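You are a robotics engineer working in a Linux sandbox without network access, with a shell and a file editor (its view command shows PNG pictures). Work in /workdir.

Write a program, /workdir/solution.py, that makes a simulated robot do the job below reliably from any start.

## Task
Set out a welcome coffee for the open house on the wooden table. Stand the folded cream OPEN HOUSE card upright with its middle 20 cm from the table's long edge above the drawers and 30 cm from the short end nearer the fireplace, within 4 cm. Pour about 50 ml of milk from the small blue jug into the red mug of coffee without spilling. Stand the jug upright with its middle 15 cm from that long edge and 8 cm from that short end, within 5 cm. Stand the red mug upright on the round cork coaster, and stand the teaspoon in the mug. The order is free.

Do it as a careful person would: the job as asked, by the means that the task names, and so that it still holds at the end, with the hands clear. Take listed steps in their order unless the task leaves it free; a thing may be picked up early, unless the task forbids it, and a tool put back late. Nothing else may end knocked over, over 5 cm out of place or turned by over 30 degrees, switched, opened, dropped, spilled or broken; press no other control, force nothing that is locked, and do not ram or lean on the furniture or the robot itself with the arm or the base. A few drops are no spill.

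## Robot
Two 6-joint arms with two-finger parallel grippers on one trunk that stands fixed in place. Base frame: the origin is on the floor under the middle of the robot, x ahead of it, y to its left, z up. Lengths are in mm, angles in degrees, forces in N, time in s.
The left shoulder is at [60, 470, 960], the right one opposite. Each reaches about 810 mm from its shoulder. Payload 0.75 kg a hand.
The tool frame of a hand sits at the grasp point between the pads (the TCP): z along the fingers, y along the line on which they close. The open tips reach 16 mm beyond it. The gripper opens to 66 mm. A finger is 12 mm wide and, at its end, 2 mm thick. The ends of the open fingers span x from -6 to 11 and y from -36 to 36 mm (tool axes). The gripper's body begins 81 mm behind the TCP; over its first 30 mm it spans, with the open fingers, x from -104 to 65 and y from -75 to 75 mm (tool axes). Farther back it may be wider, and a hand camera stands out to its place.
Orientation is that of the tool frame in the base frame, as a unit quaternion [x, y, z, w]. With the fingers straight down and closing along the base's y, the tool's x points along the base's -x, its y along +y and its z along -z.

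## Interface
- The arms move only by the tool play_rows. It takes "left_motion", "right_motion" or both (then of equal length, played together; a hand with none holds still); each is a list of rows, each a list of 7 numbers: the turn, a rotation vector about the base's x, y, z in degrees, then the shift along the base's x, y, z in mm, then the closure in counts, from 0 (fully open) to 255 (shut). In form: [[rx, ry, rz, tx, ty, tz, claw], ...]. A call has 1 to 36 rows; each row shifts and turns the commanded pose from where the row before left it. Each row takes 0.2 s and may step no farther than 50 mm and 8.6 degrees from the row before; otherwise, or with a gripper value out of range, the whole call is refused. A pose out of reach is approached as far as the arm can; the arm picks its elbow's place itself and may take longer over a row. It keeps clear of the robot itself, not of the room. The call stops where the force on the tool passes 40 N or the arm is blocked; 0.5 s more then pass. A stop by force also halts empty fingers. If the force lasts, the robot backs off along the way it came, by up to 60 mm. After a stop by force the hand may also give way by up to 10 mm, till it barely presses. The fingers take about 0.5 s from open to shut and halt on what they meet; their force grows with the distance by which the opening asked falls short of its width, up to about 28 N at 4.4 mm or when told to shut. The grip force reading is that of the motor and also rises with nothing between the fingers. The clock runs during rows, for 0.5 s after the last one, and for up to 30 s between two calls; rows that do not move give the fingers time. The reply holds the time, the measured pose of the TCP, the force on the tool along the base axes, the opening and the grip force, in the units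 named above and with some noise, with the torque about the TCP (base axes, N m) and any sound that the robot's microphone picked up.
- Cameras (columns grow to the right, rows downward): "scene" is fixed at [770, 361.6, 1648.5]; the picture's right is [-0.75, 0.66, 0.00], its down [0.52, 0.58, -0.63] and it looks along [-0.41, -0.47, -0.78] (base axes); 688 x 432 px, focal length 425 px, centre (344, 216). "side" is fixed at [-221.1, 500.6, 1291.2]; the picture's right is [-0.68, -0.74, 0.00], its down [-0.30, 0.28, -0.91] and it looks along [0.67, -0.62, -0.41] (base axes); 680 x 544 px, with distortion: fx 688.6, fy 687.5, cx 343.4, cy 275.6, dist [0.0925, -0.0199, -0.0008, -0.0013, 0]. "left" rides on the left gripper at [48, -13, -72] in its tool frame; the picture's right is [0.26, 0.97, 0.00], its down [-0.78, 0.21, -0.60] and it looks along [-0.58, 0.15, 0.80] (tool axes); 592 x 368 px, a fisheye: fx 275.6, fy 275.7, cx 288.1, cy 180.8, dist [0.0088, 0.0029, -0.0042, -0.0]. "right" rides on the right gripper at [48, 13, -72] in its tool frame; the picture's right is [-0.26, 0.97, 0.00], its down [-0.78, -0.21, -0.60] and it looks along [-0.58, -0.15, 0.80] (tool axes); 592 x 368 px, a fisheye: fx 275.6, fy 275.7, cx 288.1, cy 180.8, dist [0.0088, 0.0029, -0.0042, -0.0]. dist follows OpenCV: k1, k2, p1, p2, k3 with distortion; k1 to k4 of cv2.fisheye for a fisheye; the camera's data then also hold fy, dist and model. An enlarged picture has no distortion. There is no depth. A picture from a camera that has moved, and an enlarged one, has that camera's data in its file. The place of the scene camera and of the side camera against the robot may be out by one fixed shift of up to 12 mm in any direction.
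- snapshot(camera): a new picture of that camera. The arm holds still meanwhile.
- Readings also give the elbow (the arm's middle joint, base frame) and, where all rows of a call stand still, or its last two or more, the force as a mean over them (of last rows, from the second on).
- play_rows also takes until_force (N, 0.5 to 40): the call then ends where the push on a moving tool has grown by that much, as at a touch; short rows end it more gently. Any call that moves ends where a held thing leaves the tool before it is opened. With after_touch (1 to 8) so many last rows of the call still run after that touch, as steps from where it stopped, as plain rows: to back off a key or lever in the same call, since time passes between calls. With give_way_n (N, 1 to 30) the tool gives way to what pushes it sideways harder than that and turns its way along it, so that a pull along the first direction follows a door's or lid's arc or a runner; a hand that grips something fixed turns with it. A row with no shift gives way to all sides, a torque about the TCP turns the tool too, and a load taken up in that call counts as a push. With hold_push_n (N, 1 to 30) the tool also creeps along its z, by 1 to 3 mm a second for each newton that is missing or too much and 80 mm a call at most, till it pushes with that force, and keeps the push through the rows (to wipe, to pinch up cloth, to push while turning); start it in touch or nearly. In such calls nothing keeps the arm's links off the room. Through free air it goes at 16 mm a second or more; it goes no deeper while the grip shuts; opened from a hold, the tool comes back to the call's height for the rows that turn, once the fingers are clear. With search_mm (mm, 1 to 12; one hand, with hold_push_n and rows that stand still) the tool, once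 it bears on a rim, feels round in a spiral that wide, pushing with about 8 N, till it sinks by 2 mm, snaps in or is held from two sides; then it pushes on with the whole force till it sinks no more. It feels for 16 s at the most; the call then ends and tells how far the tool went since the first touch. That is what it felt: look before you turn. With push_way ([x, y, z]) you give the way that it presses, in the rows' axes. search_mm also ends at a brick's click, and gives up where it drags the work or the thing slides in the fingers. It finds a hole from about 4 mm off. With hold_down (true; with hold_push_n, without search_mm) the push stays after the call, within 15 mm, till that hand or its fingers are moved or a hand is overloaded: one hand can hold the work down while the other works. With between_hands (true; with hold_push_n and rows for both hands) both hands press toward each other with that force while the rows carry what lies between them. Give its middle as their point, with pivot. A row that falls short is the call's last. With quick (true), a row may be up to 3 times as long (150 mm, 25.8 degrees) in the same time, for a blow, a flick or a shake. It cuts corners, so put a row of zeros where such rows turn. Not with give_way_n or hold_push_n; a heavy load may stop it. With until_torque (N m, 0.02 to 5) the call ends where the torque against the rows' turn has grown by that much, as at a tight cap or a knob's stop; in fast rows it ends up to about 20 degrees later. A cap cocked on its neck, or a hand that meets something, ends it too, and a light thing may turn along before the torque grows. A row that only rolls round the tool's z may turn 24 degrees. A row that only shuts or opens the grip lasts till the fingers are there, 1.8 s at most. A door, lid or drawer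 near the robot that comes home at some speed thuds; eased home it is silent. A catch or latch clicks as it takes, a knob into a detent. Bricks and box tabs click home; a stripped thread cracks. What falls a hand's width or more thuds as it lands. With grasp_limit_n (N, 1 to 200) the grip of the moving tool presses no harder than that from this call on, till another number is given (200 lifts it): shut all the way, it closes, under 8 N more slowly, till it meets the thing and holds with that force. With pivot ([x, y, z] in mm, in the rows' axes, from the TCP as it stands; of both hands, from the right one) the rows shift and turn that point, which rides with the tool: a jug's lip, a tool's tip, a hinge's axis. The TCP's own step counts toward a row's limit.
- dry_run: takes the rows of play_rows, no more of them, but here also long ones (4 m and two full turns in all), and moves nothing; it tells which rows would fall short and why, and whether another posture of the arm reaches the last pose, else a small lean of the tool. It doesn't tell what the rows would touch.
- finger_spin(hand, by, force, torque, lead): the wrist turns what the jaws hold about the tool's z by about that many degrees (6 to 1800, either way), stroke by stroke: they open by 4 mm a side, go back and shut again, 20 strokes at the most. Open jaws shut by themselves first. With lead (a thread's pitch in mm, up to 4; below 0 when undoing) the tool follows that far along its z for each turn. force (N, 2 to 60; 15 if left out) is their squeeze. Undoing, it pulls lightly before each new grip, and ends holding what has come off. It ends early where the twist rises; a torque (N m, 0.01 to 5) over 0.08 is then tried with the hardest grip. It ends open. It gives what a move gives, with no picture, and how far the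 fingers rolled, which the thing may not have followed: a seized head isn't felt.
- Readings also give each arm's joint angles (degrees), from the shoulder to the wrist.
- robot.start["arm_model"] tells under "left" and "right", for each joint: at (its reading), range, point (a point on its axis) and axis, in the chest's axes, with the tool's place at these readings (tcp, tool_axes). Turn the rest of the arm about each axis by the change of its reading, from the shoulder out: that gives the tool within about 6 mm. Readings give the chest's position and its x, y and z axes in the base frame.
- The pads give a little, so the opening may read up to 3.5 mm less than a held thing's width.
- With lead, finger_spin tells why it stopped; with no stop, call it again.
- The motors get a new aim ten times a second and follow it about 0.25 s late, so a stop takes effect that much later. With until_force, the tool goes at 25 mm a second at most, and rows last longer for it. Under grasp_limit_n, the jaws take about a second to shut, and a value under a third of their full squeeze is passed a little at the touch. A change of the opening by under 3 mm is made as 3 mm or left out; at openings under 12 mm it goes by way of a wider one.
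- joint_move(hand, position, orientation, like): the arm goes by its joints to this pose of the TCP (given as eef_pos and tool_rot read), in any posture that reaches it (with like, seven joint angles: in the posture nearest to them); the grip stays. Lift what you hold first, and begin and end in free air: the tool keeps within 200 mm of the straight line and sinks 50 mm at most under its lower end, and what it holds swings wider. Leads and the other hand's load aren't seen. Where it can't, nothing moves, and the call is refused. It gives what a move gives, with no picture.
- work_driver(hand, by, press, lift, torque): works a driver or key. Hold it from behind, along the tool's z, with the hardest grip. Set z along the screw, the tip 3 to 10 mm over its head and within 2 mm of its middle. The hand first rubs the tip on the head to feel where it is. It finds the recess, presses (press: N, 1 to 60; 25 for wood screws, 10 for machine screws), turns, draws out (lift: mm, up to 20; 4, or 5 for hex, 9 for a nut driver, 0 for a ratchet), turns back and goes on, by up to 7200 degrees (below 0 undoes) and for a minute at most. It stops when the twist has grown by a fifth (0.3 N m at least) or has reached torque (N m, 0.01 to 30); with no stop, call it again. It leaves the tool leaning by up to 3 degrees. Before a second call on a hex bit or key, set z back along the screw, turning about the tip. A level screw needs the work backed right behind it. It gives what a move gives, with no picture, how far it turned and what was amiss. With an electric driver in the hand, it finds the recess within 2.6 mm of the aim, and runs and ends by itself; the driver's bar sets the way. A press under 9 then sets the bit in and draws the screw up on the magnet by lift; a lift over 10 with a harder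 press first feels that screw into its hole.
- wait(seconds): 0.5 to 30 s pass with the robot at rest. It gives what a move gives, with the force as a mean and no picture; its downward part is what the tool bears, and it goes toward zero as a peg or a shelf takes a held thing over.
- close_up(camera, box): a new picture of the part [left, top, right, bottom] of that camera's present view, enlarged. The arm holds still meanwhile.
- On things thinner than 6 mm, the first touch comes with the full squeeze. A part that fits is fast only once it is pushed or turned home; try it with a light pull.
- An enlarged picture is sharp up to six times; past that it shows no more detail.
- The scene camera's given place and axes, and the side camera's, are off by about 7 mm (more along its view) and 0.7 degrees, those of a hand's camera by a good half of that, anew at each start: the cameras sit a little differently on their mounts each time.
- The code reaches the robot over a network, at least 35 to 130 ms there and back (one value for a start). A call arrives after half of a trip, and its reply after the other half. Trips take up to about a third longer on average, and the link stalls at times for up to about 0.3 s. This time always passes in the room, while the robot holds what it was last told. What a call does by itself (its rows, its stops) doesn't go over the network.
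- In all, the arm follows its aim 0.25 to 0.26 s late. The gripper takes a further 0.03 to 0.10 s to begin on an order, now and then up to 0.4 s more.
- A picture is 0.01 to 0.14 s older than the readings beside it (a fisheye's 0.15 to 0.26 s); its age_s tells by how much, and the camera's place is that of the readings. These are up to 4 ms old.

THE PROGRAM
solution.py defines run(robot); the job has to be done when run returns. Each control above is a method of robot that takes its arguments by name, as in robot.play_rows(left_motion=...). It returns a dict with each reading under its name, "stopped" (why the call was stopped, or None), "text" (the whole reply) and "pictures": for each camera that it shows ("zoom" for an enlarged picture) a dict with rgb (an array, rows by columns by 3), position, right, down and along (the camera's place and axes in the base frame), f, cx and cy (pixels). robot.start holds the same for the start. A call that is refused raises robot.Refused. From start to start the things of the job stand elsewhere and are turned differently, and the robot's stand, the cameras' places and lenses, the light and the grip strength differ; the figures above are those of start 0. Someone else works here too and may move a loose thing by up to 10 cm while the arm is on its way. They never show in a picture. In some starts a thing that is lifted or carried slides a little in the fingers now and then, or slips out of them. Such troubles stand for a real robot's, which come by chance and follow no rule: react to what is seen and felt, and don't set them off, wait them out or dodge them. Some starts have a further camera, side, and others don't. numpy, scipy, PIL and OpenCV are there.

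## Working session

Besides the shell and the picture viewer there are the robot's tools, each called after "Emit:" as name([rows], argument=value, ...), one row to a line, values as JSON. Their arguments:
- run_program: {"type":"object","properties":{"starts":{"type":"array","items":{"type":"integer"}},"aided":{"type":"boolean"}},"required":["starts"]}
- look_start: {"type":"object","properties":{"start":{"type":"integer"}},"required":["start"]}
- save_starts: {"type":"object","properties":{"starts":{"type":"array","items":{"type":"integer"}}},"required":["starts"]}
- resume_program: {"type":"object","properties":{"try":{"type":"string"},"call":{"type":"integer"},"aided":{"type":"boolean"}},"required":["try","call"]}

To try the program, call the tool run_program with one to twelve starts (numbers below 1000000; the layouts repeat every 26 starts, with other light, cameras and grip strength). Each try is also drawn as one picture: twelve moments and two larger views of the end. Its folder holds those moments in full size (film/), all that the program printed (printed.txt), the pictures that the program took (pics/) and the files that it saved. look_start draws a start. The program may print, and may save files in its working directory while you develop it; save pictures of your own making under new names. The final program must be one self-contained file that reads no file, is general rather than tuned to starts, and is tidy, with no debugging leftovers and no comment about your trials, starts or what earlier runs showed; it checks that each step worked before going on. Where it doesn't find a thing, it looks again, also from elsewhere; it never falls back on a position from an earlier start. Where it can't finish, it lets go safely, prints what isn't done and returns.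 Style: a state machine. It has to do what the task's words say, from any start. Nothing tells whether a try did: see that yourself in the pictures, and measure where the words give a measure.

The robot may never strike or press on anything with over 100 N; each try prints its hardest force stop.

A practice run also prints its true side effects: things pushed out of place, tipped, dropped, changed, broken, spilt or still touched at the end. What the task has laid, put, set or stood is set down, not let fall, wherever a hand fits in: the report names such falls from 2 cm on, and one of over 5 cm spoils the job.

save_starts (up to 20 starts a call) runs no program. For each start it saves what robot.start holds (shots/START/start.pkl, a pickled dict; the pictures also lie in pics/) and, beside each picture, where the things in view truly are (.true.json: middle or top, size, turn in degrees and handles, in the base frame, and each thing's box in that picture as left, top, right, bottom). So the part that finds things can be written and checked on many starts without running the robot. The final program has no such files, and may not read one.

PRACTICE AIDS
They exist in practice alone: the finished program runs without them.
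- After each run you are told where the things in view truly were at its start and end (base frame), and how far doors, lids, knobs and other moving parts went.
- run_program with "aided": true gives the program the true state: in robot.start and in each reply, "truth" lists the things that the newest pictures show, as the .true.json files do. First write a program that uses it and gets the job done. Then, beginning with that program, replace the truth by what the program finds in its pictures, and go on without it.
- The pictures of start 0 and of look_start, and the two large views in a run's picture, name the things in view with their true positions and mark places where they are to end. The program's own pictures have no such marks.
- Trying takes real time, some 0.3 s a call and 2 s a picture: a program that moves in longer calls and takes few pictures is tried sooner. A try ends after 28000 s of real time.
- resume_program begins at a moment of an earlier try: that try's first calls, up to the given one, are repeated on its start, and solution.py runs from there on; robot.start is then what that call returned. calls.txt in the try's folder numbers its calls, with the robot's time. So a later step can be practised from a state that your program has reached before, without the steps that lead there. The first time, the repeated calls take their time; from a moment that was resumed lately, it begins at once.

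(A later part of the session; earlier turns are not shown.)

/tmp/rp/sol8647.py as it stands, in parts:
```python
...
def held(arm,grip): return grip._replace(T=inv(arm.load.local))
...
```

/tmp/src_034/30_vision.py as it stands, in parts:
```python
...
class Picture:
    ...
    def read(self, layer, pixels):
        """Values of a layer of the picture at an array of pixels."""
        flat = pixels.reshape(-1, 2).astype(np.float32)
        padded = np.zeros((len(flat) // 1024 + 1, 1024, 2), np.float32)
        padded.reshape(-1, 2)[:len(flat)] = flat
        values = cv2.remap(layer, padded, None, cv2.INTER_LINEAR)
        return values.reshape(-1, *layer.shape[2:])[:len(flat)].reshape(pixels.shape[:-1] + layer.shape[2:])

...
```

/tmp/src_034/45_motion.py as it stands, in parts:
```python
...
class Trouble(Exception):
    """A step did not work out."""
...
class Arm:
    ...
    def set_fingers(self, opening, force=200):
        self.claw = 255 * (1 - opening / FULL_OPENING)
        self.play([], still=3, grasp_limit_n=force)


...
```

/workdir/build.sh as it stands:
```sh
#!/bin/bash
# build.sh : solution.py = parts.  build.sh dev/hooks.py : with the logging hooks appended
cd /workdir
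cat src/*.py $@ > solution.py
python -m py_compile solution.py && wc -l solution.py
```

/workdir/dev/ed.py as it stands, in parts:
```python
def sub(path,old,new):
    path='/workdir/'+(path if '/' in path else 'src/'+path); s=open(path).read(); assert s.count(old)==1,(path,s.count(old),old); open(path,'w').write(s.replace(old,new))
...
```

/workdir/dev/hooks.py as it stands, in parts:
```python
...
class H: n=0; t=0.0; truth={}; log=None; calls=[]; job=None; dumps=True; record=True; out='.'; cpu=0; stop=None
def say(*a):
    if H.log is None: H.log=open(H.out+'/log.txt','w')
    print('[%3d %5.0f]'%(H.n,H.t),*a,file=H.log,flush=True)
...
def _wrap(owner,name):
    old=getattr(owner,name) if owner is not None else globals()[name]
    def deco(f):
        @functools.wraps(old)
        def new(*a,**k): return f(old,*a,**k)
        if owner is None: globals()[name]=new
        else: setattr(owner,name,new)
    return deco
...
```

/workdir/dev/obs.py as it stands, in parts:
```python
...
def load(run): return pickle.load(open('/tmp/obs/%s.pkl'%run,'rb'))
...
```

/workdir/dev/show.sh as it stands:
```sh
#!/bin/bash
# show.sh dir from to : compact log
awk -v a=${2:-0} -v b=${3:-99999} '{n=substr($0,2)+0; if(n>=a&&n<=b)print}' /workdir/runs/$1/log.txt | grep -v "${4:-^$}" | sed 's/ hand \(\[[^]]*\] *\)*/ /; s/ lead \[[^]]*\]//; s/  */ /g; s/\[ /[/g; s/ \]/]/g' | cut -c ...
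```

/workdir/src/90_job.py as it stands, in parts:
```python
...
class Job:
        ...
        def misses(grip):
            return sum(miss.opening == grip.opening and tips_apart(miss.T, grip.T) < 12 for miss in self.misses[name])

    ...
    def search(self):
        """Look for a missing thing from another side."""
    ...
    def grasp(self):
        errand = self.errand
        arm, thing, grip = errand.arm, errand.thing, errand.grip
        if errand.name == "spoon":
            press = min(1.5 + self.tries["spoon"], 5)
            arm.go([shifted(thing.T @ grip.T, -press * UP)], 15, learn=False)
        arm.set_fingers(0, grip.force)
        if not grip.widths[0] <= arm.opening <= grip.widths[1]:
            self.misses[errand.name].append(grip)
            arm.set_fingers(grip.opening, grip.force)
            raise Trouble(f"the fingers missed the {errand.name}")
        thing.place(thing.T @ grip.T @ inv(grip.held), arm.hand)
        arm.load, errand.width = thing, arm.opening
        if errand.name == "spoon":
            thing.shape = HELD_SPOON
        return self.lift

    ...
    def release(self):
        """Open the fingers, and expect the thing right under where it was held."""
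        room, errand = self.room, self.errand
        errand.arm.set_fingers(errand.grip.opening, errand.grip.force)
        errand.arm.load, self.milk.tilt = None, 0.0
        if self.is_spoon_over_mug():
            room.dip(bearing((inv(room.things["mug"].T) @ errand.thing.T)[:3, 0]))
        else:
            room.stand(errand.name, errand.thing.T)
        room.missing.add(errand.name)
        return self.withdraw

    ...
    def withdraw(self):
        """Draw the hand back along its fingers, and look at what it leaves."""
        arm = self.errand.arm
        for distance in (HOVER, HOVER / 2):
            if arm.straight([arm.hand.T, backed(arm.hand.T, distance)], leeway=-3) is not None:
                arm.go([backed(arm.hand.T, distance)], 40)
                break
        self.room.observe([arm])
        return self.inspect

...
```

View /workdir/runs/035_start383/film.png

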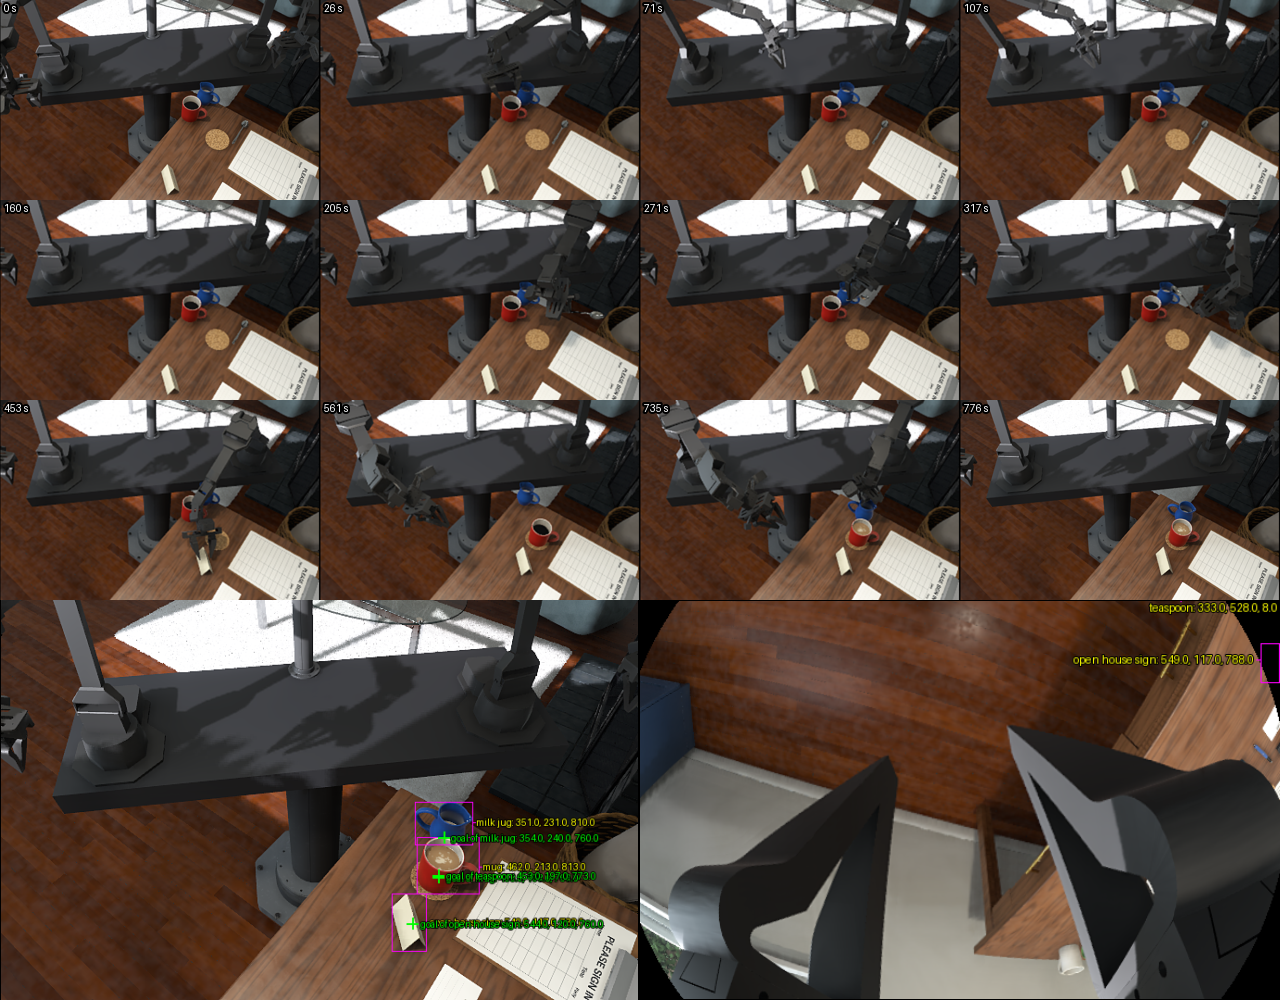

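```bash
cd /workdir; dev/show.sh 035_start383 70 125 'zzzz' | head -70; sed -n '88,110p' runs/035_start383/calls.txt | cut -c1-220; cat dev/hooks.py | head -150
```

```text
[70 125] fit car+:1.0/1.0,2.0/2.0,1.0/1.0,1.9/2.0 coa+:1.8/1.8 jug+:1.4/1.6,1.9/2.0 mug+:1.3/2.0,2.0/2.0,2.0/2.0 spo+:1.5/2.0,1.9/2.0
[70 125] obs 
[70 125] == choose cpu 32
[70 125] == find_table cpu 32
[72 125] corner 1.23 at [199.6 188.2] yaw 44.6 coaster at [190.1 176.] 10 pictures 10 s
[72 125] == choose cpu 42
[72 125] errand spoon left aim lean 10 at [99.1 0. 16.1] leeway 28 move 0 0 s
[72 125] == approach spoon cpu 42
[73 160] fingers (23,) -> 22.6
[78 164] fit car+:1.0/1.0,2.0/2.0,1.0/1.0,1.9/2.0 coa+:1.7/1.8 jug+:1.4/1.6,1.9/2.0 mug+:1.4/2.2,2.0/2.0,2.0/2.0 spo+:0.3/0.4,1.6/1.7
[78 164] obs l 
[82 170] go 4 calls, off [0.1 0.2 -0.1 0.3 -0.6 -0.3]
[86 171] fit car+:1.0/1.0,2.0/2.0,1.0/1.0,2.0/2.0 coa+:1.6/1.7 jug+:1.4/1.6,1.9/2.0 mug+:1.3/2.0,2.0/2.0,1.9/2.0 spo+:0.0/0.0,1.3/1.3
[86 171] obs l 
[90 177] go 4 calls, off [0.1 0. -0.2 -0.6 0. 0.2]
[94 178] fit car+:1.0/1.0,2.0/2.0,1.0/1.0,1.9/2.0 coa+:1.5/1.6 jug+:1.4/1.6,1.9/2.0 mug+:1.3/2.0,2.0/2.0,1.9/2.0 spo+:0.0/0.0,1.2/1.2
[94 178] obs l 
[94 178] == grasp spoon cpu 43
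[95 180] go 1 calls, off [0.2 0.1 0. -0.4 0.9 3.4]
[96 181] REPLY play_rows stopped in row 1 (left hand): the force on the tool passed its limit at 40 N (the readings are from after the stop); the commanded pose is now the measured one [] 
[96 181] TROUBLE the left arm was stopped: stopped in row 1 (left hand): the force on the tool passed its limit at 40 N (the readings are from after the stop); the commanded pose is now the measured one
[96 181] == recover spoon cpu 43
[96 181] == withdraw spoon cpu 43
[98 184] go 2 calls, off [0.2 0. 0. -0.1 0.5 -1.2]
[102 185] fit car+:1.0/1.0,2.0/2.0,1.0/1.0,1.9/2.0 coa+:1.7/1.8 jug+:1.4/1.6,1.9/2.0 mug+:1.4/2.2,2.0/2.0,1.9/2.0 spo!:0.0/0.7,0.3/1.7
[104 185] seek spoon True 0.09 -> 0.31 [-0. -0. 154.5 -32. 192. 0.] lean 0.0 z -0.0
[106 185] fit car+:0.9/1.0,2.0/2.0,0.9/1.0,1.9/2.0 coa+:1.7/1.8 jug+:1.4/1.6,1.9/2.0 mug+:1.4/2.2,2.0/2.0,2.0/2.0 spo!:0.3/2.0,0.5/2.0
[106 185] obs l missing {'spoon'}
[106 185] == inspect spoon cpu 48
[109 194] fit car+:1.0/1.0,2.0/2.0,1.0/1.0,1.9/2.0 coa+:1.8/1.9 jug+:1.4/1.6,1.9/2.0 mug+:1.3/2.0,2.0/2.0,2.0/2.0 spo!:0.0/2.0,0.0/2.0
[111 194] seek spoon True -0.03 -> 0.67 [-0. 0. 0.4 52. -0. 0.] lean 0.0 z -0.0
[113 194] fit car+:0.9/1.0,2.0/2.0,0.9/1.0,2.0/2.0 coa+:1.8/1.9 jug+:1.4/1.6,1.9/2.0 mug+:1.3/2.0,1.9/2.0,2.0/2.0 spo!:0.1/2.0,0.8/2.0
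[113 194] obs missing {'spoon'}
[113 194] == search cpu 51
[118 206] fit car+:1.0/1.0,2.0/2.0,1.0/1.0,1.9/2.0 coa+:1.8/1.9 jug+:1.0/1.2,1.0/1.0 mug+:1.3/2.0,2.0/2.0,2.0/2.0 spo!:0.0/2.4,0.0/2.1
[120 206] seek spoon True -0.05 -> 1.05 [-0. 0. 0.4 52. -0. 0.] lean 0.0 z -0.0
[122 206] fit car+:1.0/1.0,2.0/2.0,1.0/1.0,2.0/2.0 coa+:1.8/1.9 jug+:1.0/1.2,1.0/1.0 mug+:1.3/2.0,1.9/2.0,2.0/2.0 spo!:0.3/3.0,1.2/3.0
[122 206] obs l missing {'spoon'}
88 174.5 s wait
89 175.7 s play_rows
90 176.8 s play_rows
91 177.8 s play_rows
92 177.8 s snapshot
93 177.9 s close_up
94 178.0 s close_up
95 180.1 s play_rows
96 180.9 s play_rows
97 181.7 s joint_move
98 184.4 s play_rows
99 185.4 s play_rows
100 185.4 s snapshot
101 185.6 s close_up
102 185.7 s close_up
103 186.0 s close_up
104 186.1 s close_up
105 190.4 s close_up
106 190.5 s close_up
107 194.2 s play_rows
108 194.2 s close_up
109 194.3 s close_up
110 194.7 s close_up


# ======================= development hooks (never in the final program) =======================
import pickle, time, traceback, os
np.set_printoptions(precision=1, suppress=True, linewidth=220)
NAMES={'jug':'milk jug','mug':'mug','card':'open house sign','coaster':'coaster','spoon':'teaspoon'}
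class H: n=0; t=0.0; truth={}; log=None; calls=[]; job=None; dumps=True; record=True; out='.'; cpu=0; stop=None
def say(*a):
    if H.log is None: H.log=open(H.out+'/log.txt','w')
    print('[%3d %5.0f]'%(H.n,H.t),*a,file=H.log,flush=True)
def true_pose(n,t):
    c=np.array(t['centre']); y=t['yaw']
    if n=='mug': c=c-18.6*heading(y)
    if n=='jug': c=c-18.9*heading(y)
    if n=='spoon': c=c+48*heading(y); y+=180
    return standing(c,y,t['foot_top_z'][0])
def draw(pic,things,mask=True):
    im=np.clip(pic.rgb[:,:,::-1],0,255).astype(np.uint8).copy()
    if mask: im[pic.free<0.5]=im[pic.free<0.5]*0.85+[25,0,25]
    for t in things:
        for k,p,n in t.outline(pic.eye):
            u=np.round(pic.project(p)).astype(int); ok=(u>=0).all(1)&(u[:,0]<im.shape[1])&(u[:,1]<im.shape[0])
            im[u[ok,1],u[ok,0]]=(0,255,0)
    return im
def dump(pics,things,tag=''):
    if not H.dumps or not pics: return
    ims=[draw(p,things) for p in pics]; h=max(i.shape[0] for i in ims)
    cv2.imwrite(H.out+'/v%03d%s.jpg'%(H.n,tag),np.hstack([np.pad(i,((0,h-i.shape[0]),(0,0),(0,0))) for i in ims]))
def errs(room):
    out=''
    for n,t in room.things.items():
        if NAMES[n] in H.truth and t.parent is room.table:
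            T=true_pose(n,H.truth[NAMES[n]]); out+=' %s(%.0f %.0f %.0f)'%(n[:3],*(t.at-T[:3,3])[:2],wrap((t.yaw-bearing(T[:3,0]))*360/max(t.shape.turns,1))*t.shape.turns/360)
    return out
def _pack(reply):
    r={k:v for k,v in reply.items() if k!='pictures'}
    r['pictures']={c:{**d,'rgb':cv2.imencode('.png',np.asarray(d['rgb'],np.uint8),[cv2.IMWRITE_PNG_COMPRESSION,1])[1]} for c,d in (reply.get('pictures') or {}).items()}
    return r
def _rec(x):
    with open('calls.pkl','ab') as f: pickle.dump(x,f)
class _Spy:
    def __init__(s,robot):
        s._r=robot; s.start=robot.start; s.Refused=robot.Refused
        if H.record: _rec(('start',{},_pack(robot.start)))
        s._see(robot.start)
    def _see(s,reply):
        H.t=reply.get('t',H.t)
        for t in reply.get('truth') or []:
            if 'centre' in t: H.truth[t['name']]=t
    def __getattr__(s,control):
        def call(**a):
            try: reply=getattr(s._r,control)(**a)
            except s.Refused as e:
                H.record and _rec((control,a,str(e))); say('REFUSED',control,e); raise
            H.n+=1; s._see(reply)
            if H.record: _rec((control,a,_pack(reply)))
            extra=[k for k in reply if 'sound' in k or 'heard' in k]
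            if reply.get('stopped') or extra or 'out of reach' in reply['text']: say('REPLY',control,reply.get('stopped'),[(k,reply[k]) for k in extra],reply['text'][:200] if 'out of reach' in reply['text'] else '')
            return reply
        return call
def _wrap(owner,name):
    old=getattr(owner,name) if owner is not None else globals()[name]
    def deco(f):
        @functools.wraps(old)
        def new(*a,**k): return f(old,*a,**k)
        if owner is None: globals()[name]=new
        else: setattr(owner,name,new)
    return deco
def _state(old,job):
    e=job.errand; say('==',old.__name__,e.name if e else '','cpu %.0f'%(time.process_time()-H.cpu))
    try: return old(job)
    except Trouble as t: say('TROUBLE',t); raise
for _n in 'survey inspect search find_table choose check post_lookout approach grasp lift carry pour straighten lower put_down release withdraw recover sink finish report'.split():
    if hasattr(Job,_n): _wrap(Job,_n)(_state)
@_wrap(None,'adjust')
def _(old,belief,pictures,things,*a,**k):
    cov,shares=old(belief,pictures,things,*a,**k); H.shares=dict(zip(things,shares)); return cov,shares
@_wrap(Room,'fit')
def _(old,room,pictures):
    cov,v=old(room,pictures)
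    say('  fit',' '.join('%s%s:%s'%(n[:3],{True:'+',False:'!',None:'?'}[v[n]],','.join('%.1f/%.1f'%tuple(x) for x in H.shares[room.things[n]].sum(0))) for n in v)); return cov,v
@_wrap(Room,'observe')
def _(old,room,arms,*a,**k):
    before={n:t.local for n,t in room.things.items()}
    pics=old(room,arms,*a,**k); dump(pics,room.things.values())
    held=''.join(' HELD %s slid %s lean %.1f low %.1f w %.1f'%(n,twist_between(before[n],t.local),lean(t.T),t.cloud[:,2].min()-TABLE_Z,arm.opening) for n,t in room.things.items() for arm in room.arms if t.parent is arm.hand)
    e=H.job.errand
    if held and e: held+=' tips %.1f'%tips_apart(e.hold,e.grip.held)
    say('  obs',''.join(a.name[0] for a in arms),errs(room),'hand',*[a.hand.value for a in arms],held,'missing %s'%room.missing if room.missing else ''); return pics
@_wrap(Room,'seek')
def _(old,room,name,pictures):
    t=room.things[name]; T=t.T; s0=sum(agreement(p,t,np.zeros((1,6)))[0] for p in pictures); r=old(room,name,pictures)
    say('  seek',name,r,'%.2f -> %.2f'%(s0,sum(agreement(p,t,np.zeros((1,6)))[0] for p in pictures)),twist_between(T,t.T),'lean %.1f z %.1f'%(lean(t.T),t.at[2]-TABLE_Z)); return r
@_wrap(Room,'seek_spoon_in_mug')
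def _(old,room,pictures):
    old(room,pictures); s=room.things.get('spoon')
    if s is not None and s.shape is DIPPED_SPOON:
        say('  dipped turn %.0f slope %.0f'%(bearing(s.local[:3,0]),90-lean(s.local)),np.array([100*handle_shows(p,s.T[None])[0] for p in pictures]),'spoon' in room.sighted)
@_wrap(Room,'calibrate_mount')
def _(old,room,arm,pictures):
    r=old(room,arm,pictures); say('  mount',arm.name,r,arm.camera.value,list(H.shares.values())[0][...,0].ravel()); return r
@_wrap(None,'find_corner')
def _(old,pictures,inside,blockers):
    t0=time.process_time(); score,T=old(pictures,inside,blockers); out=''
    if T is not None:
        out='at %s yaw %.1f'%(T[:2,3],yaw_of(T))
        c=H.job.room.things.get('coaster')
        if c: out+=' coaster at %s'%(apply(inv(T),c.at)[:2]*[1,-1])
    say('  corner %.2f'%score,out,'%d pictures %.0f s'%(len(pictures),time.process_time()-t0)); return score,T
@_wrap(None,'waterline')
def _(old,picture,mug,blockers):
    s=old(picture,mug,blockers); H.lev.append((picture,s)); return s
@_wrap(Room,'level')
def _(old,room,arm,low,high):
    H.lev=[]; level=None
    try: level=old(room,arm,low,high); return level
    finally:
        say('  level',level and round(level,2),'in %.1f..%.1f'%(low,high),' '.join('%.1f:%.2f'%(LEVELS[s.argmax()],s.max()) for p,s in H.lev),'tilt %.1f'%H.job.milk.tilt); dump([p for p,s in H.lev],[],'lev')
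@_wrap(Job,'next_errand')
def _(old,job,waiting):
    t0=time.process_time(); e=old(job,waiting)
    if e: say('  errand',e.name,e.arm.name,e.aim.func.__name__,'hand lean %.0f'%(180-lean(e.grip.T)),'at',e.grip.T[:3,3],'leeway %.0f'%e.arm.leeway(e.thing.T@e.grip.T),'move',e.move,'%.0f s'%(time.process_time()-t0))
    return e
@_wrap(Job,'__init__')
def _(old,job,robot):
    H.job=job; old(job,robot)
@_wrap(Arm,'set_fingers')
def _(old,arm,*a,**k):
    old(arm,*a,**k); say('  fingers',a,'->',arm.opening)
@_wrap(Arm,'go')
def _(old,arm,poses,*a,**k):
    n=H.n; old(arm,poses,*a,**k); say('  go %d calls, off'%(H.n-n),twist_between(poses[-1],arm.hand.T),'lead',arm.lead[:,1:3].T.ravel())
@_wrap(None,'run')
def _(old,robot):
    H.cpu=time.process_time()
    try: old(_Spy(robot))
    except Exception as e:
        if type(e).__name__!='Halt': say('CRASH',traceback.format_exc())
        raise
    finally:
        job=H.job
        if job and job.room.corner is not None:
            say('END poured %.1f'%job.milk.poured,' '.join('%s%s'%(n,job.room.measures(t.at)) for n,t in job.room.things.items()))
```

```bash
cd /workdir; cat > /tmp/t1.py <<'E'
import pickle,sys,numpy as np
np.set_printoptions(precision=1,suppress=True,linewidth=200)
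f=open(sys.argv[1],'rb'); a,b=int(sys.argv[2]),int(sys.argv[3]); n=-1
while True:
    try: c,args,r=pickle.load(f)
    except EOFError: break
    if isinstance(r,str): continue
    n+=1
    if a<=n<=b and 'left_ft_force' in r:
        print(n,c,r['t'],'F',r['left_ft_force'],'pos',r['left_eef_pos'],'w',r['left_width'],r['left_finger_force'],'q',r['left_joint angles'],r.get('stopped') and 'STOP')
        if c=='play_rows' and n>=int(sys.argv[4]): print('    rows',np.array(args.get('left_motion'))[:5].tolist().__len__(),np.array(args['left_motion']).sum(0)[:6],args['left_motion'][-1][6]); 
    if n>b: break
E
python /tmp/t1.py runs/035_start383/calls.pkl 84 100 84; python - <<'E'
import cv2,numpy as np
ims=[cv2.imread('/workdir/runs/035_start383/v%03d.jpg'%n) for n in (94,102)]
w=max(i.shape[1] for i in ims)
im=np.vstack([np.pad(i,((0,0),(0,w-i.shape[1]),(0,0))) for i in ims]); print(im.shape)
cv2.imwrite('/tmp/a.png',cv2.resize(im,None,fx=0.8,fy=0.8,interpolation=cv2.INTER_AREA))
E
```

```text
87 play_rows 173.5 F [4.0, -2.7, 4.8] pos [471.2, 274.5, 779.9] w 22.6 0.1 q [27.4, 42.6, 0.0, 81.1, -4.8, 68.6, -20.1] None
    rows 5 [  0.4   0.5  -0.7  -4.9   7.  -30.3] 166
88 wait 174.5 F [2.7, -1.8, 5.6] pos [470.9, 274.6, 779.6] w 22.6 0.0 q [27.4, 42.6, 0.0, 81.1, -4.8, 68.5, -20.1] None
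89 play_rows 175.7 F [13.6, -7.1, -6.9] pos [469.1, 272.0, 779.9] w 22.6 0.0 q [27.6, 42.3, 0.0, 81.5, -4.2, 68.1, -20.1] None
    rows 3 [-1.6 -2.  -0.1  4.  -7.1 18.7] 166
90 play_rows 176.8 F [-16.4, 9.0, 2.1] pos [468.8, 272.3, 779.7] w 22.6 0.1 q [27.6, 42.4, 0.0, 81.4, -4.5, 68.4, -20.2] None
    rows 3 [  1.3   1.7  -0.2  -2.8   3.  -15.5] 166
91 play_rows 177.8 F [-7.9, 4.2, 1.4] pos [468.9, 272.2, 779.7] w 22.6 0.0 q [27.7, 42.4, 0.0, 81.3, -4.5, 68.4, -20.2] None
    rows 2 [-0.3 -0.4  0.2  0.8 -0.1  3.6] 166
95 play_rows 180.1 F [-23.0, 11.6, 10.5] pos [469.8, 272.1, 777.2] w 22.0 0.1 q [27.6, 42.9, 0.0, 81.0, -4.5, 68.4, -20.2] None
    rows 5 [-0.2  0.2 -0.1  1.4 -1.1 -9.8] 166
96 play_rows 180.9 F [2.9, -1.8, -2.6] pos [471.5, 272.1, 777.3] w 17.5 1.9 q [27.5, 42.9, 0.0, 80.8, -4.5, 68.2, -20.0] STOP
    rows 3 [0. 0. 0. 0. 0. 0.] 255
97 joint_move 181.7 F [-11.4, 6.9, -1.8] pos [471.3, 272.2, 777.6] w 9.1 0.0 q [27.5, 43.0, 0.0, 80.7, -4.5, 68.4, -20.0] None
98 play_rows 184.4 F [-2.1, 2.1, -9.4] pos [479.0, 265.2, 835.6] w 8.2 22.7 q [27.9, 38.9, 0.0, 75.8, -4.4, 77.3, -20.1] None
    rows 5 [-0.7 -1.1 -0.1  8.3 -9.  70.3] 255
99 play_rows 185.4 F [-6.0, 3.1, -4.2] pos [479.3, 264.9, 836.4] w 8.2 23.1 q [27.9, 38.9, 0.0, 75.7, -4.4, 77.4, -20.1] None
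    rows 2 [ 0.4  0.5  0.1 -1.   1.5 -5.6] 255[ WARN:0@0.019] global loadsave.cpp:275 findDecoder imread_('/workdir/runs/035_start383/v102.jpg'): can't open/read file: check file path/integrity
Traceback (most recent call last):
  File "<stdin>", line 3, in <module>
  File "<stdin>", line 3, in <genexpr>
AttributeError: 'NoneType' object has no attribute 'shape'
```

View /tmp/a.png

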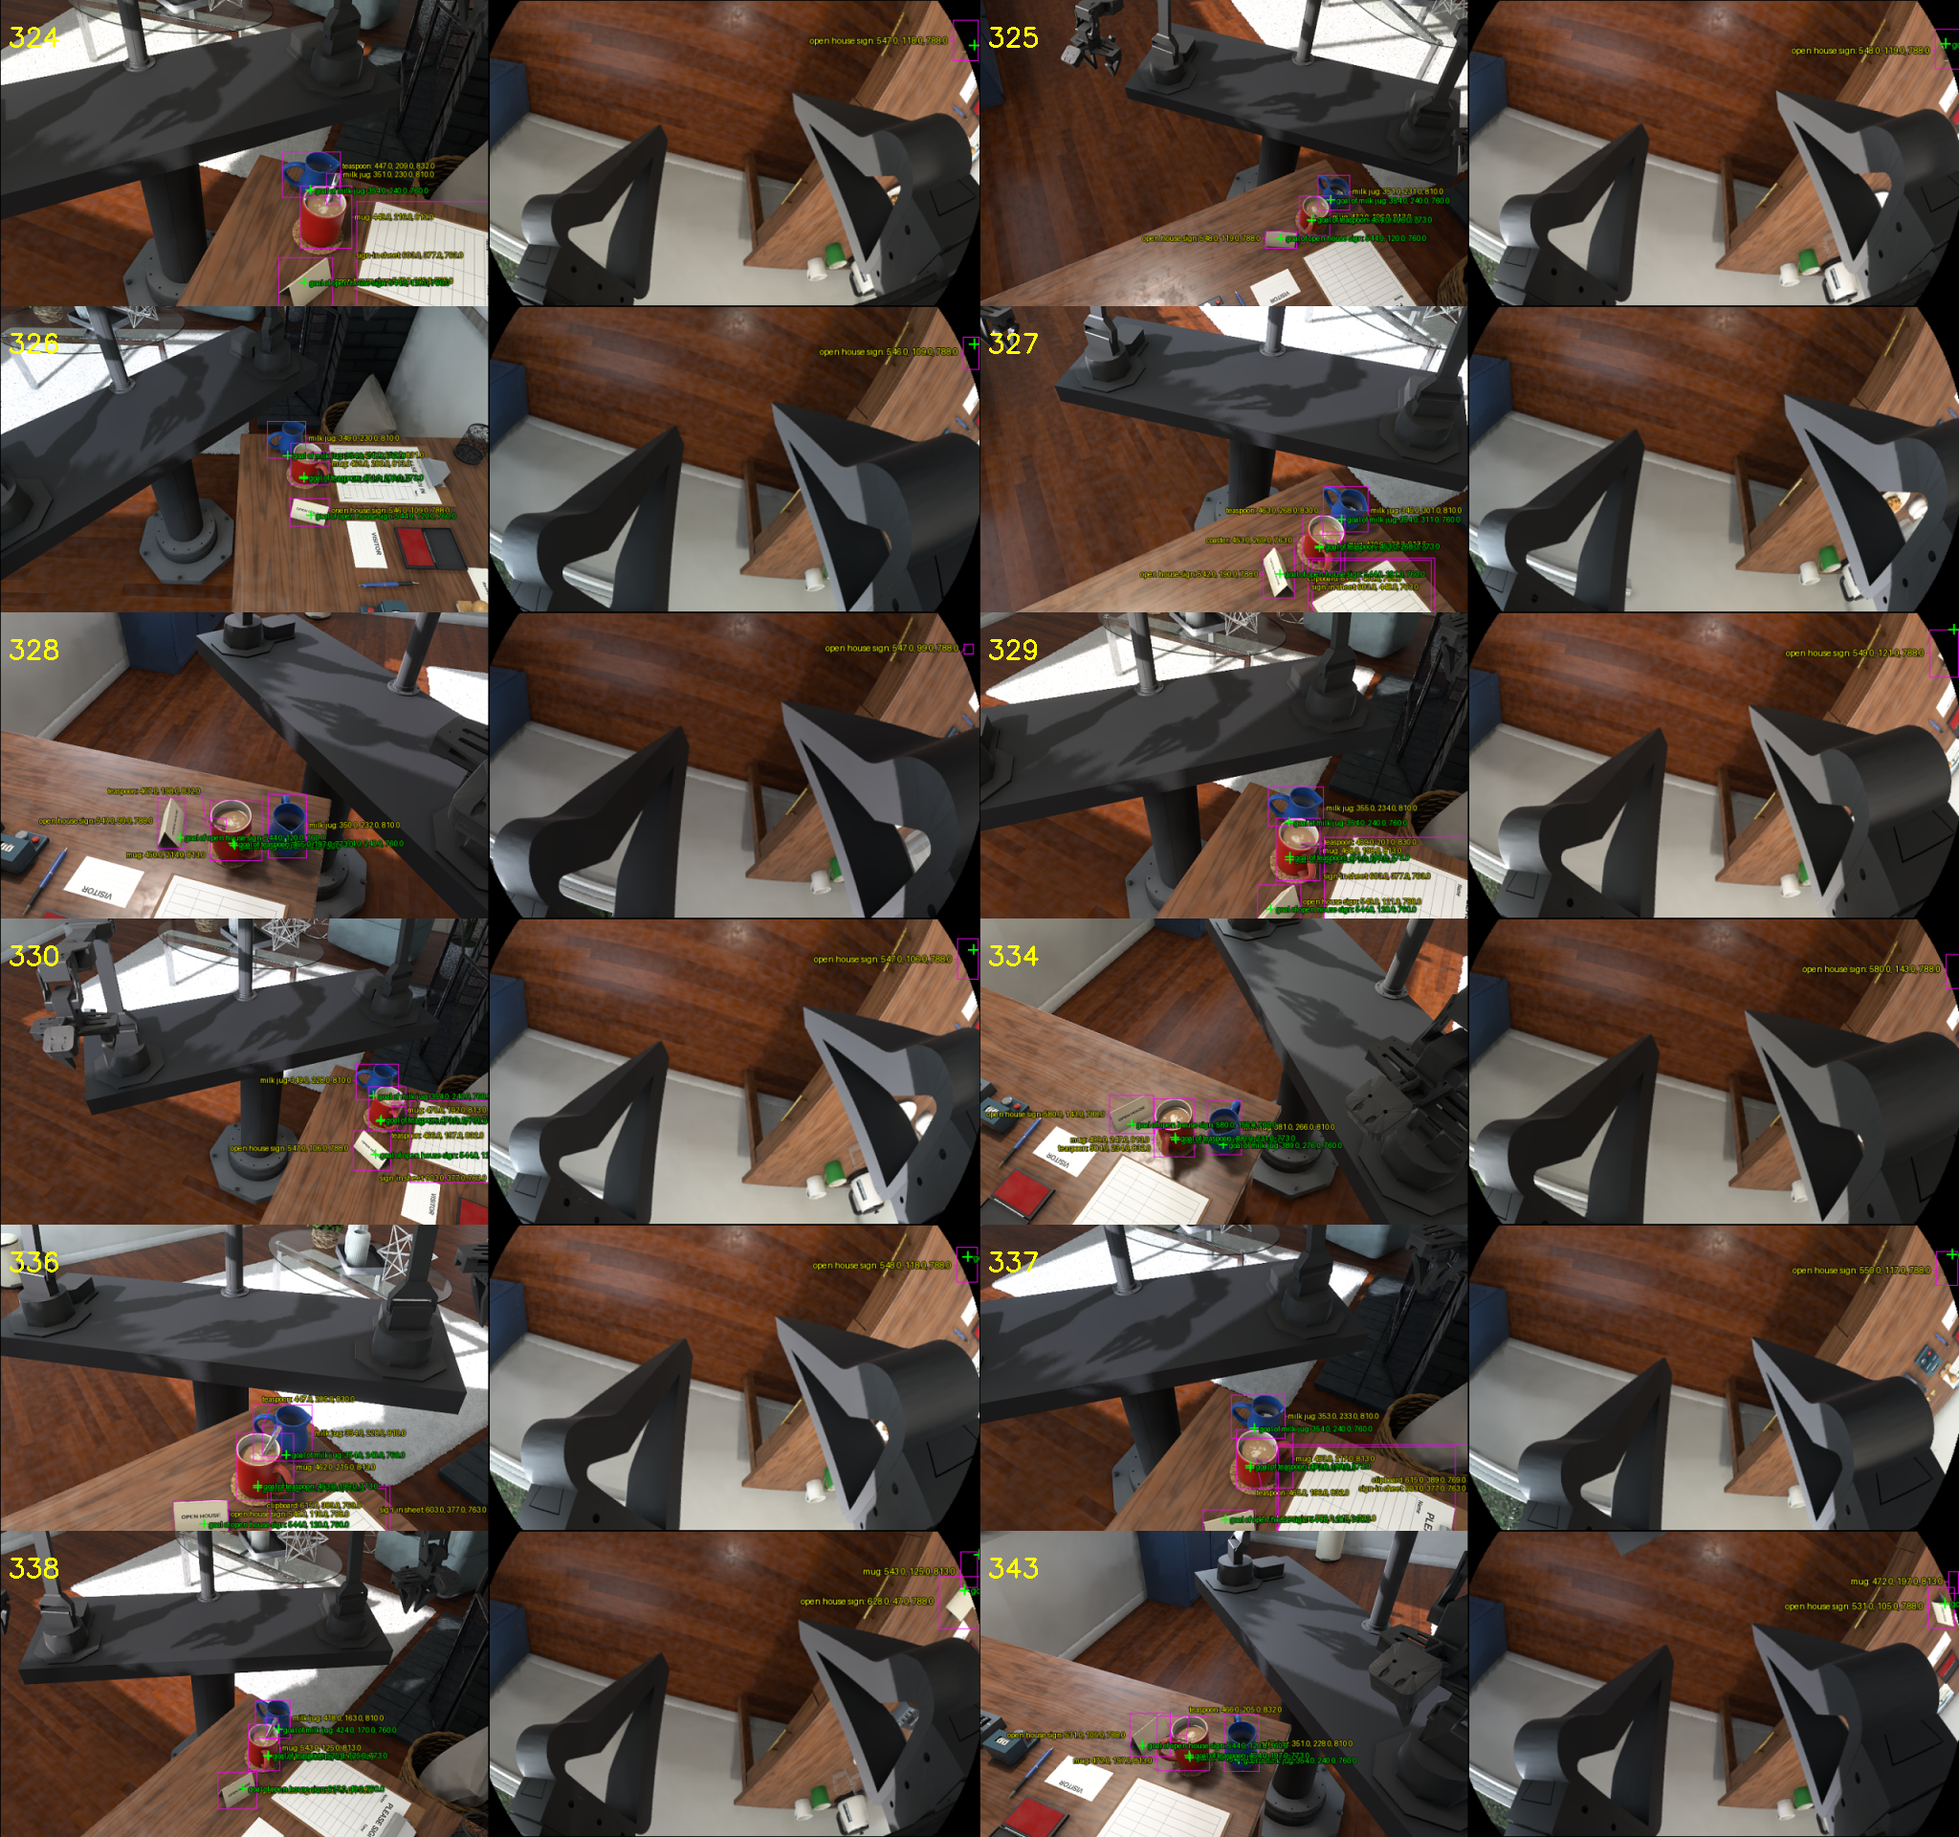

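```bash
cd /workdir; cat > /tmp/t2.py <<'E'
import pickle,sys,re,glob,numpy as np
np.set_printoptions(precision=0,suppress=True,linewidth=200)
for d in sorted(glob.glob('runs/035_*')+glob.glob('runs/034_*')+glob.glob('runs/030_*')):
    log=open(d+'/log.txt').read()
    arm=re.search(r'errand spoon (\w+)',log).group(1)
    m=re.search(r'\[ *(\d+) +\d+\] == grasp spoon',log); a=int(m.group(1))
    f=open(d+'/calls.pkl','rb'); n=-1; out=[]; 
    while n<a+2:
        c,args,r=pickle.load(f)
        if isinstance(r,str): continue
        n+=1
        if n>=a-6 and c=='play_rows': out.append((np.array(r[arm+'_ft_force']),r[arm+'_eef_pos'][2],r[arm+'_width'],r[arm+'_joint angles']))
    out=out[-3:]
    print(d[5:],arm[0],' '.join('%s|%2.0f|'%(o[0],np.linalg.norm(o[0])) for o in out),'dz %.1f %.1f'%(out[1][1]-out[0][1],out[2][1]-out[1][1]),'w',out[2][2],'q %.0f %.0f'%(out[2][3][1],out[2][3][3]))
E
python /tmp/t2.py
```

```text
030_start308 l [14. -5. -4.]|15| [-3.  0.  8.]| 9| [ 6. -2.  8.]|10| dz -3.9 -0.1 w 8.0 q 44 79
030_start309 l [-15.   8.   2.]|17| [-20.  10.  10.]|25| [-11.   4.   9.]|14| dz -2.6 0.1 w 8.1 q 42 83
030_start310 l [-17.  10.   3.]|20| [-17.  11.   9.]|22| [-16.  10.   7.]|20| dz -0.9 0.0 w 8.0 q 48 72
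030_start311 l [ 8. -6. -6.]|12| [ 0.  1. 10.]|10| [-4.  2. 10.]|11| dz -2.3 -0.1 w 8.0 q 47 75
030_start312 l [-16.   9.   3.]|19| [-6.  2.  8.]|10| [-12.   6.   9.]|16| dz -2.9 0.0 w 8.2 q 51 63
030_start313 l [10. -5. -6.]|13| [-5.  0. 11.]|12| [-5.  3. 11.]|13| dz -2.6 -0.1 w 8.0 q 42 82
030_start314 l [-14.   4.   1.]|15| [-4.  1. 11.]|12| [ 6. -2. 13.]|15| dz -4.4 0.3 w 7.9 q 43 80
030_start315 l [18. -8. -7.]|20| [-7.  3.  6.]| 9| [-6.  2.  7.]| 9| dz -4.7 0.0 w 8.2 q 41 84
030_start316 l [-10.   6.   0.]|12| [-0. -1.  9.]| 9| [-10.   4.   8.]|13| dz -4.4 0.0 w 7.9 q 48 71
030_start317 l [-6.  4.  0.]| 7| [-12.   8.  11.]|18| [-10.   7.  11.]|16| dz -2.1 0.0 w 8.1 q 42 83
030_start318 l [ 17. -10.  -7.]|21| [-13.   6.   9.]|17| [-11.   6.   9.]|15| dz -5.3 -0.1 w 8.1 q 41 84
030_start319 r [ 1. -1. -7.]| 7| [-5. -3.  8.]|10| [-2. -2.  8.]| 8| dz -2.9 0.4 w 8.1 q 49 71
034_start324 l [ 6. -3.  0.]| 7| [10. -9. 13.]|19| [ 0. -3. 12.]|12| dz -3.4 -0.1 w 8.1 q 48 72
034_start325 l [ 9. -5. -4.]|11| [10. -4. 12.]|16| [ 4. -3. 11.]|12| dz -2.2 0.0 w 8.0 q 42 82
034_start326 l [-6.  3. -1.]| 7| [ 5. -4. 12.]|13| [ 4. -4. 13.]|14| dz -3.6 0.0 w 7.9 q 42 84
034_start327 l [ 3. -2.  1.]| 4| [-2.  2. 12.]|12| [ 6. -1. 14.]|15| dz -4.0 0.0 w 7.9 q 42 83
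034_start328 l [-9.  5.  2.]|10| [ 5. -1. 14.]|16| [ 5. -3. 14.]|15| dz -1.5 0.0 w 8.0 q 42 83
034_start329 l [ 19. -11.  -6.]|22| [ 3. -2.  9.]|10| [-9.  4.  9.]|14| dz -4.7 0.1 w 8.1 q 47 74
034_start330 l [16. -8. -6.]|19| [-19.  10.  12.]|25| [-16.   8.  13.]|22| dz -2.8 0.3 w 8.1 q 48 73
034_start334 l [-3.  2. -7.]| 8| [-4.  1. 10.]|11| [-1.  0. 12.]|12| dz -3.1 0.0 w 8.1 q 44 79
034_start336 l [-16.   8.   3.]|19| [-18.  10.  14.]|25| [-17.   8.  12.]|23| dz -1.7 0.1 w 8.1 q 48 73
034_start337 l [-1.  1.  0.]| 2| [ 0. -2. 11.]|11| [11. -8. 13.]|19| dz -3.6 0.2 w 8.1 q 47 75
034_start338 l [-6.  2. -4.]| 7| [-5.  0.  8.]| 9| [10. -6.  9.]|15| dz -4.5 0.0 w 7.9 q 52 63
034_start343 l [-12.   7.   1.]|13| [ 3. -2. 14.]|15| [ 6. -4. 13.]|15| dz -1.5 -0.1 w 8.1 q 42 83
035_start365 l [-2.  1.  1.]| 2| [ 0.  3. 11.]|12| [-1.  0. 12.]|12| dz -3.5 0.0 w 8.2 q 42 83
035_start366 l [ 0. -0. -5.]| 5| [ 9. -4. 10.]|14| [ 7. -3. 11.]|13| dz -3.7 0.2 w 8.1 q 43 81
035_start367 l [-9.  4.  3.]|11| [-10.   6.  10.]|15| [-9.  2. 10.]|13| dz -4.1 -0.2 w 7.8 q 41 84
035_start368 l [ 1. -1.  2.]| 3| [ 1. -0. 12.]|13| [-2.  0. 13.]|13| dz -3.7 -0.3 w 8.1 q 48 71
035_start370 l [16. -8. -7.]|19| [ 3. -2. 12.]|13| [ 2. -2. 12.]|12| dz -4.2 0.0 w 8.0 q 41 84
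035_start371 r [-19. -10.   3.]|22| [ 2. -0. 10.]|11| [ 2. -0.  9.]| 9| dz -2.8 0.1 w 8.2 q 49 71
035_start372 l [-5.  4.  0.]| 7| [-9.  5. 11.]|15| [-9.  4. 11.]|15| dz -2.0 0.0 w 8.1 q 41 84
035_start373 l [11. -6. -7.]|14| [-2.  0.  8.]| 8| [ 9. -5. 10.]|14| dz -4.7 -0.1 w 8.2 q 48 72
035_start374 l [-3.  2. -0.]| 3| [-17.  10.  11.]|22| [-13.   7.   9.]|17| dz -3.5 0.2 w 8.2 q 42 83
035_start375 r [10.  7. -6.]|14| [-18. -11.   8.]|23| [-13.  -8.   8.]|17| dz -1.7 -0.1 w 8.0 q 50 69
035_start383 l [-8.  4.  1.]| 9| [-23.  12.  10.]|28| [ 3. -2. -3.]| 4| dz -2.5 0.1 w 17.5 q 43 81
035_start384 l [16. -9. -8.]|20| [-21.  10.   9.]|25| [-7.  3. 10.]|13| dz -4.0 -0.2 w 8.1 q 41 84
```

```bash
cd /workdir/dev; cat > t_tmp.py <<'E'
from ed import *
f='../src/90_job.py'
sub(f,'''            self.misses[errand.name].append(grip)
            arm.set_fingers(grip.opening, grip.force)
''','''            self.misses[errand.name].append(grip)
''')
sub(f,'''        """Open the fingers, and expect the thing right under where it was held."""
        room, errand = self.room, self.errand
        errand.arm.set_fingers(errand.grip.opening, errand.grip.force)
''','''        """Give the held thing up, and expect it right under where it is."""
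        room, errand = self.room, self.errand
''')
sub(f,'''        """Draw the hand back along its fingers, and look at what it leaves."""
        arm = self.errand.arm
''','''        """Open the fingers, draw the hand back along them, and look at what it leaves."""
        arm, grip = self.errand.arm, self.errand.grip
        arm.set_fingers(grip.opening, grip.force)
''')
E
cat ed.py | head -20; python t_tmp.py; cd ..; diff -r src /tmp/src_034
cat > dev/stoptest.py <<'E'


# one fake force stop in the first closing on each thing
_seen=set()
@_wrap(Arm,'set_fingers')
def _(old,arm,opening,*a,**k):
    e=H.job.errand
    if opening==0 and e.name not in _seen:
        _seen.add(e.name); old(arm,opening,*a,**k); arm.command=None; raise Trouble('injected stop')
    old(arm,opening,*a,**k)
E
./build.sh dev/hooks.py dev/stoptest.py
```

```text
def sub(path,old,new):
    path='/workdir/'+(path if '/' in path else 'src/'+path); s=open(path).read(); assert s.count(old)==1,(path,s.count(old),old); open(path,'w').write(s.replace(old,new))
def between(path,start,end,new):
    path='/workdir/'+(path if '/' in path else 'src/'+path); s=open(path).read(); assert s.count(start)==1,(path,s.count(start),start); a=s.index(start); b=s.index(end,a+len(start)) if end else len(s); open(path,'w').write(s[:a]+new+s[b:])
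diff -r src/90_job.py /tmp/src_034/90_job.py
460c460
<         finished = milk.poured > MILK_ML - 1 or milk.steepest >= LAST_TILT
---
>         finished = milk.poured > MILK_ML - 2.5 or milk.steepest >= LAST_TILT
2581 solution.pyTraceback (most recent call last):
  File "/workdir/dev/t_tmp.py", line 3, in <module>
    sub(f,'''            self.misses[errand.name].append(grip)
    ~~~^^^^^^^^^^^^^^^^^^^^^^^^^^^^^^^^^^^^^^^^^^^^^^^^^^^^^^^
                arm.set_fingers(grip.opening, grip.force)
                ^^^^^^^^^^^^^^^^^^^^^^^^^^^^^^^^^^^^^^^^^
    ''','''            self.misses[errand.name].append(grip)
    ^^^^^^^^^^^^^^^^^^^^^^^^^^^^^^^^^^^^^^^^^^^^^^^^^^^^^^^^
    ''')
    ^^^^
  File "/workdir/dev/ed.py", line 2, in sub
    path='/workdir/'+(path if '/' in path else 'src/'+path); s=open(path).read(); assert s.count(old)==1,(path,s.count(old),old); open(path,'w').write(s.replace(old,new))
                                                               ~~~~^^^^^^
FileNotFoundError: [Errno 2] No such file or directory: '/workdir/../src/90_job.py'
```

```bash
cd /workdir/dev; sed -i "s#'../src/90_job.py'#'90_job.py'#" t_tmp.py; python t_tmp.py; cd ..; diff -r src /tmp/src_034; ./build.sh dev/hooks.py dev/stoptest.py
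```

```text
diff -r src/90_job.py /tmp/src_034/90_job.py
399a400
>             arm.set_fingers(grip.opening, grip.force)
459c460
<         finished = milk.poured > MILK_ML - 1 or milk.steepest >= LAST_TILT
---
>         finished = milk.poured > MILK_ML - 2.5 or milk.steepest >= LAST_TILT
492c493
<         """Give the held thing up, and expect it right under where it is."""
---
>         """Open the fingers, and expect the thing right under where it was held."""
493a495
>         errand.arm.set_fingers(errand.grip.opening, errand.grip.force)
508,510c510,511
<         """Open the fingers, draw the hand back along them, and look at what it leaves."""
<         arm, grip = self.errand.arm, self.errand.grip
<         arm.set_fingers(grip.opening, grip.force)
---
>         """Draw the hand back along its fingers, and look at what it leaves."""
>         arm = self.errand.arm
2580 solution.py
```

Emit:
run_program(starts=[383,385])

```text
start 383: the program ran to its end; ended at 847 s after 670 calls; force stops 0; side effects: none; picture: runs/036_start383/film.png
truly, at the start (base frame, mm): open house sign middle [600.0, -28.0, 788.0], turned -173.0 degrees; milk jug middle [256.0, 206.0, 810.0], turned 37.0 degrees; mug middle [326.0, 123.0, 807.0], turned 53.0 degrees; coaster top [453.0, 198.0, 766.0], turned 45.0 degrees; teaspoon middle [431.0, 304.0, 767.0], turned 135.0 degrees; coffee mug top [315.0, 109.0, 767.0], turned 53.0 degrees; coaster middle [453.0, 198.0, 763.0], turned 45.0 degrees; sign-in sheet middle [603.0, 377.0, 763.0], its own corners [[428.0, 355.0, 763.0], [581.0, 202.0, 764.0], [778.0, 399.0, 764.0], [626.0, 552.0, 764.0]], 100% lying open; clipboard middle [615.0, 389.0, 769.0], turned 45.0 degrees
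truly, at the end (base frame, mm): open house sign middle [547.0, 105.0, 788.0], turned -134.0 degrees; milk jug middle [352.0, 230.0, 810.0], turned -119.0 degrees; mug middle [469.0, 208.0, 813.0], turned 45.0 degrees; coaster top [453.0, 198.0, 766.0], turned 45.0 degrees; teaspoon middle [463.0, 201.0, 830.0], turned -133.0 degrees; coffee mug top [456.0, 195.0, 773.0], turned 45.0 degrees
truly, parts that move: left table drawer slides from 0 (shut) to 330 (open) mm: 0 at the start, 0 to 0 on the way, 0 at the end; clipboard clip turns from -6 (shut) to 28 (open) degrees: -4.5 at the start, -4.5 to -4.5 on the way, -4.5 at the end; ink pad lid turns from 0 (shut) to 178 (open) degrees: 178 at the start, 178 to 178 on the way, 178 at the end; red zero key slides from 0 (shut) to 6 (open) mm: -0 at the start, -0 to -0 on the way, -0 at the end; count key slides from 0 (shut) to 6 (open) mm: -0 at the start, -0 to -0 on the way, -0 at the end; tens wheel turns from -10 (shut) to 334 (open) degrees: -0 at the start, -0 to -0 on the way, -0 at the end; ones wheel turns from -10 (shut) to 334 (open) degrees: -0 at the start, -0 to -0 on the way, -0 at the end; left number wheel turns from 0 (shut) to 360 (open) degrees: 0 at the start, 0 to 0 on the way, 0 at the end
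grasp: injected stop
grasp: injected stop
grasp: injected stop
grasp: injected stop
The coffee is set out (52 ml of milk poured)

start 385: the program ran to its end; ended at 870 s after 688 calls; force stops 0; side effects: none; picture: runs/036_start385/film.png
truly, at the start (base frame, mm): open house sign middle [663.0, 126.0, 788.0], turned -61.0 degrees; milk jug middle [333.0, 244.0, 810.0], turned 41.0 degrees; mug middle [471.0, 60.0, 807.0], turned -5.0 degrees; coaster top [488.0, 233.0, 766.0], turned 45.0 degrees; teaspoon middle [467.0, 339.0, 767.0], turned 135.0 degrees; coaster middle [488.0, 233.0, 763.0], turned 45.0 degrees
truly, at the end (base frame, mm): open house sign middle [581.0, 155.0, 788.0], turned -60.0 degrees; milk jug middle [384.0, 266.0, 810.0], turned -120.0 degrees; mug middle [502.0, 245.0, 813.0], turned 45.0 degrees; coaster top [488.0, 233.0, 766.0], turned 45.0 degrees; teaspoon middle [496.0, 238.0, 830.0], turned -132.0 degrees; coffee mug top [489.0, 233.0, 773.0], turned 45.0 degrees
truly, parts that move: left table drawer slides from 0 (shut) to 330 (open) mm: 0 at the start, 0 to 0 on the way, 0 at the end; clipboard clip turns from -6 (shut) to 28 (open) degrees: -4.5 at the start, -4.5 to -4.5 on the way, -4.5 at the end; ink pad lid turns from 0 (shut) to 178 (open) degrees: 178 at the start, 178 to 178 on the way, 178 at the end; red zero key slides from 0 (shut) to 6 (open) mm: -0 at the start, -0 to -0 on the way, -0 at the end; count key slides from 0 (shut) to 6 (open) mm: -0 at the start, -0 to -0 on the way, -0 at the end; tens wheel turns from -10 (shut) to 334 (open) degrees: -0 at the start, -0 to -0 on the way, -0 at the end; ones wheel turns from -10 (shut) to 334 (open) degrees: -0 at the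 start, -0 to -0 on the way, -0 at the end
grasp: injected stop
grasp: injected stop
grasp: injected stop
grasp: injected stop
The coffee is set out (51 ml of milk poured)
```

```bash
cd /workdir; cp -r src /tmp/src_036; cat > dev/stoptest2.py <<'E'


# fake force stops at random moments
_rng=np.random.default_rng(int(time.time()))
@_wrap(Link,'call')
def _(old,link,control,**a):
    if control=='play_rows' and _rng.random()<0.025:
        key=[k for k in a if k.endswith('_motion')][0]
        a[key]=a[key][:int(_rng.integers(1,len(a[key])+1))]
        r=dict(old(link,control,**a)); r['stopped']='injected'; say('INJECTED',len(a[key])); return r
    return old(link,control,**a)
E
./build.sh dev/hooks.py dev/stoptest2.py
```

```text
2581 solution.py
```

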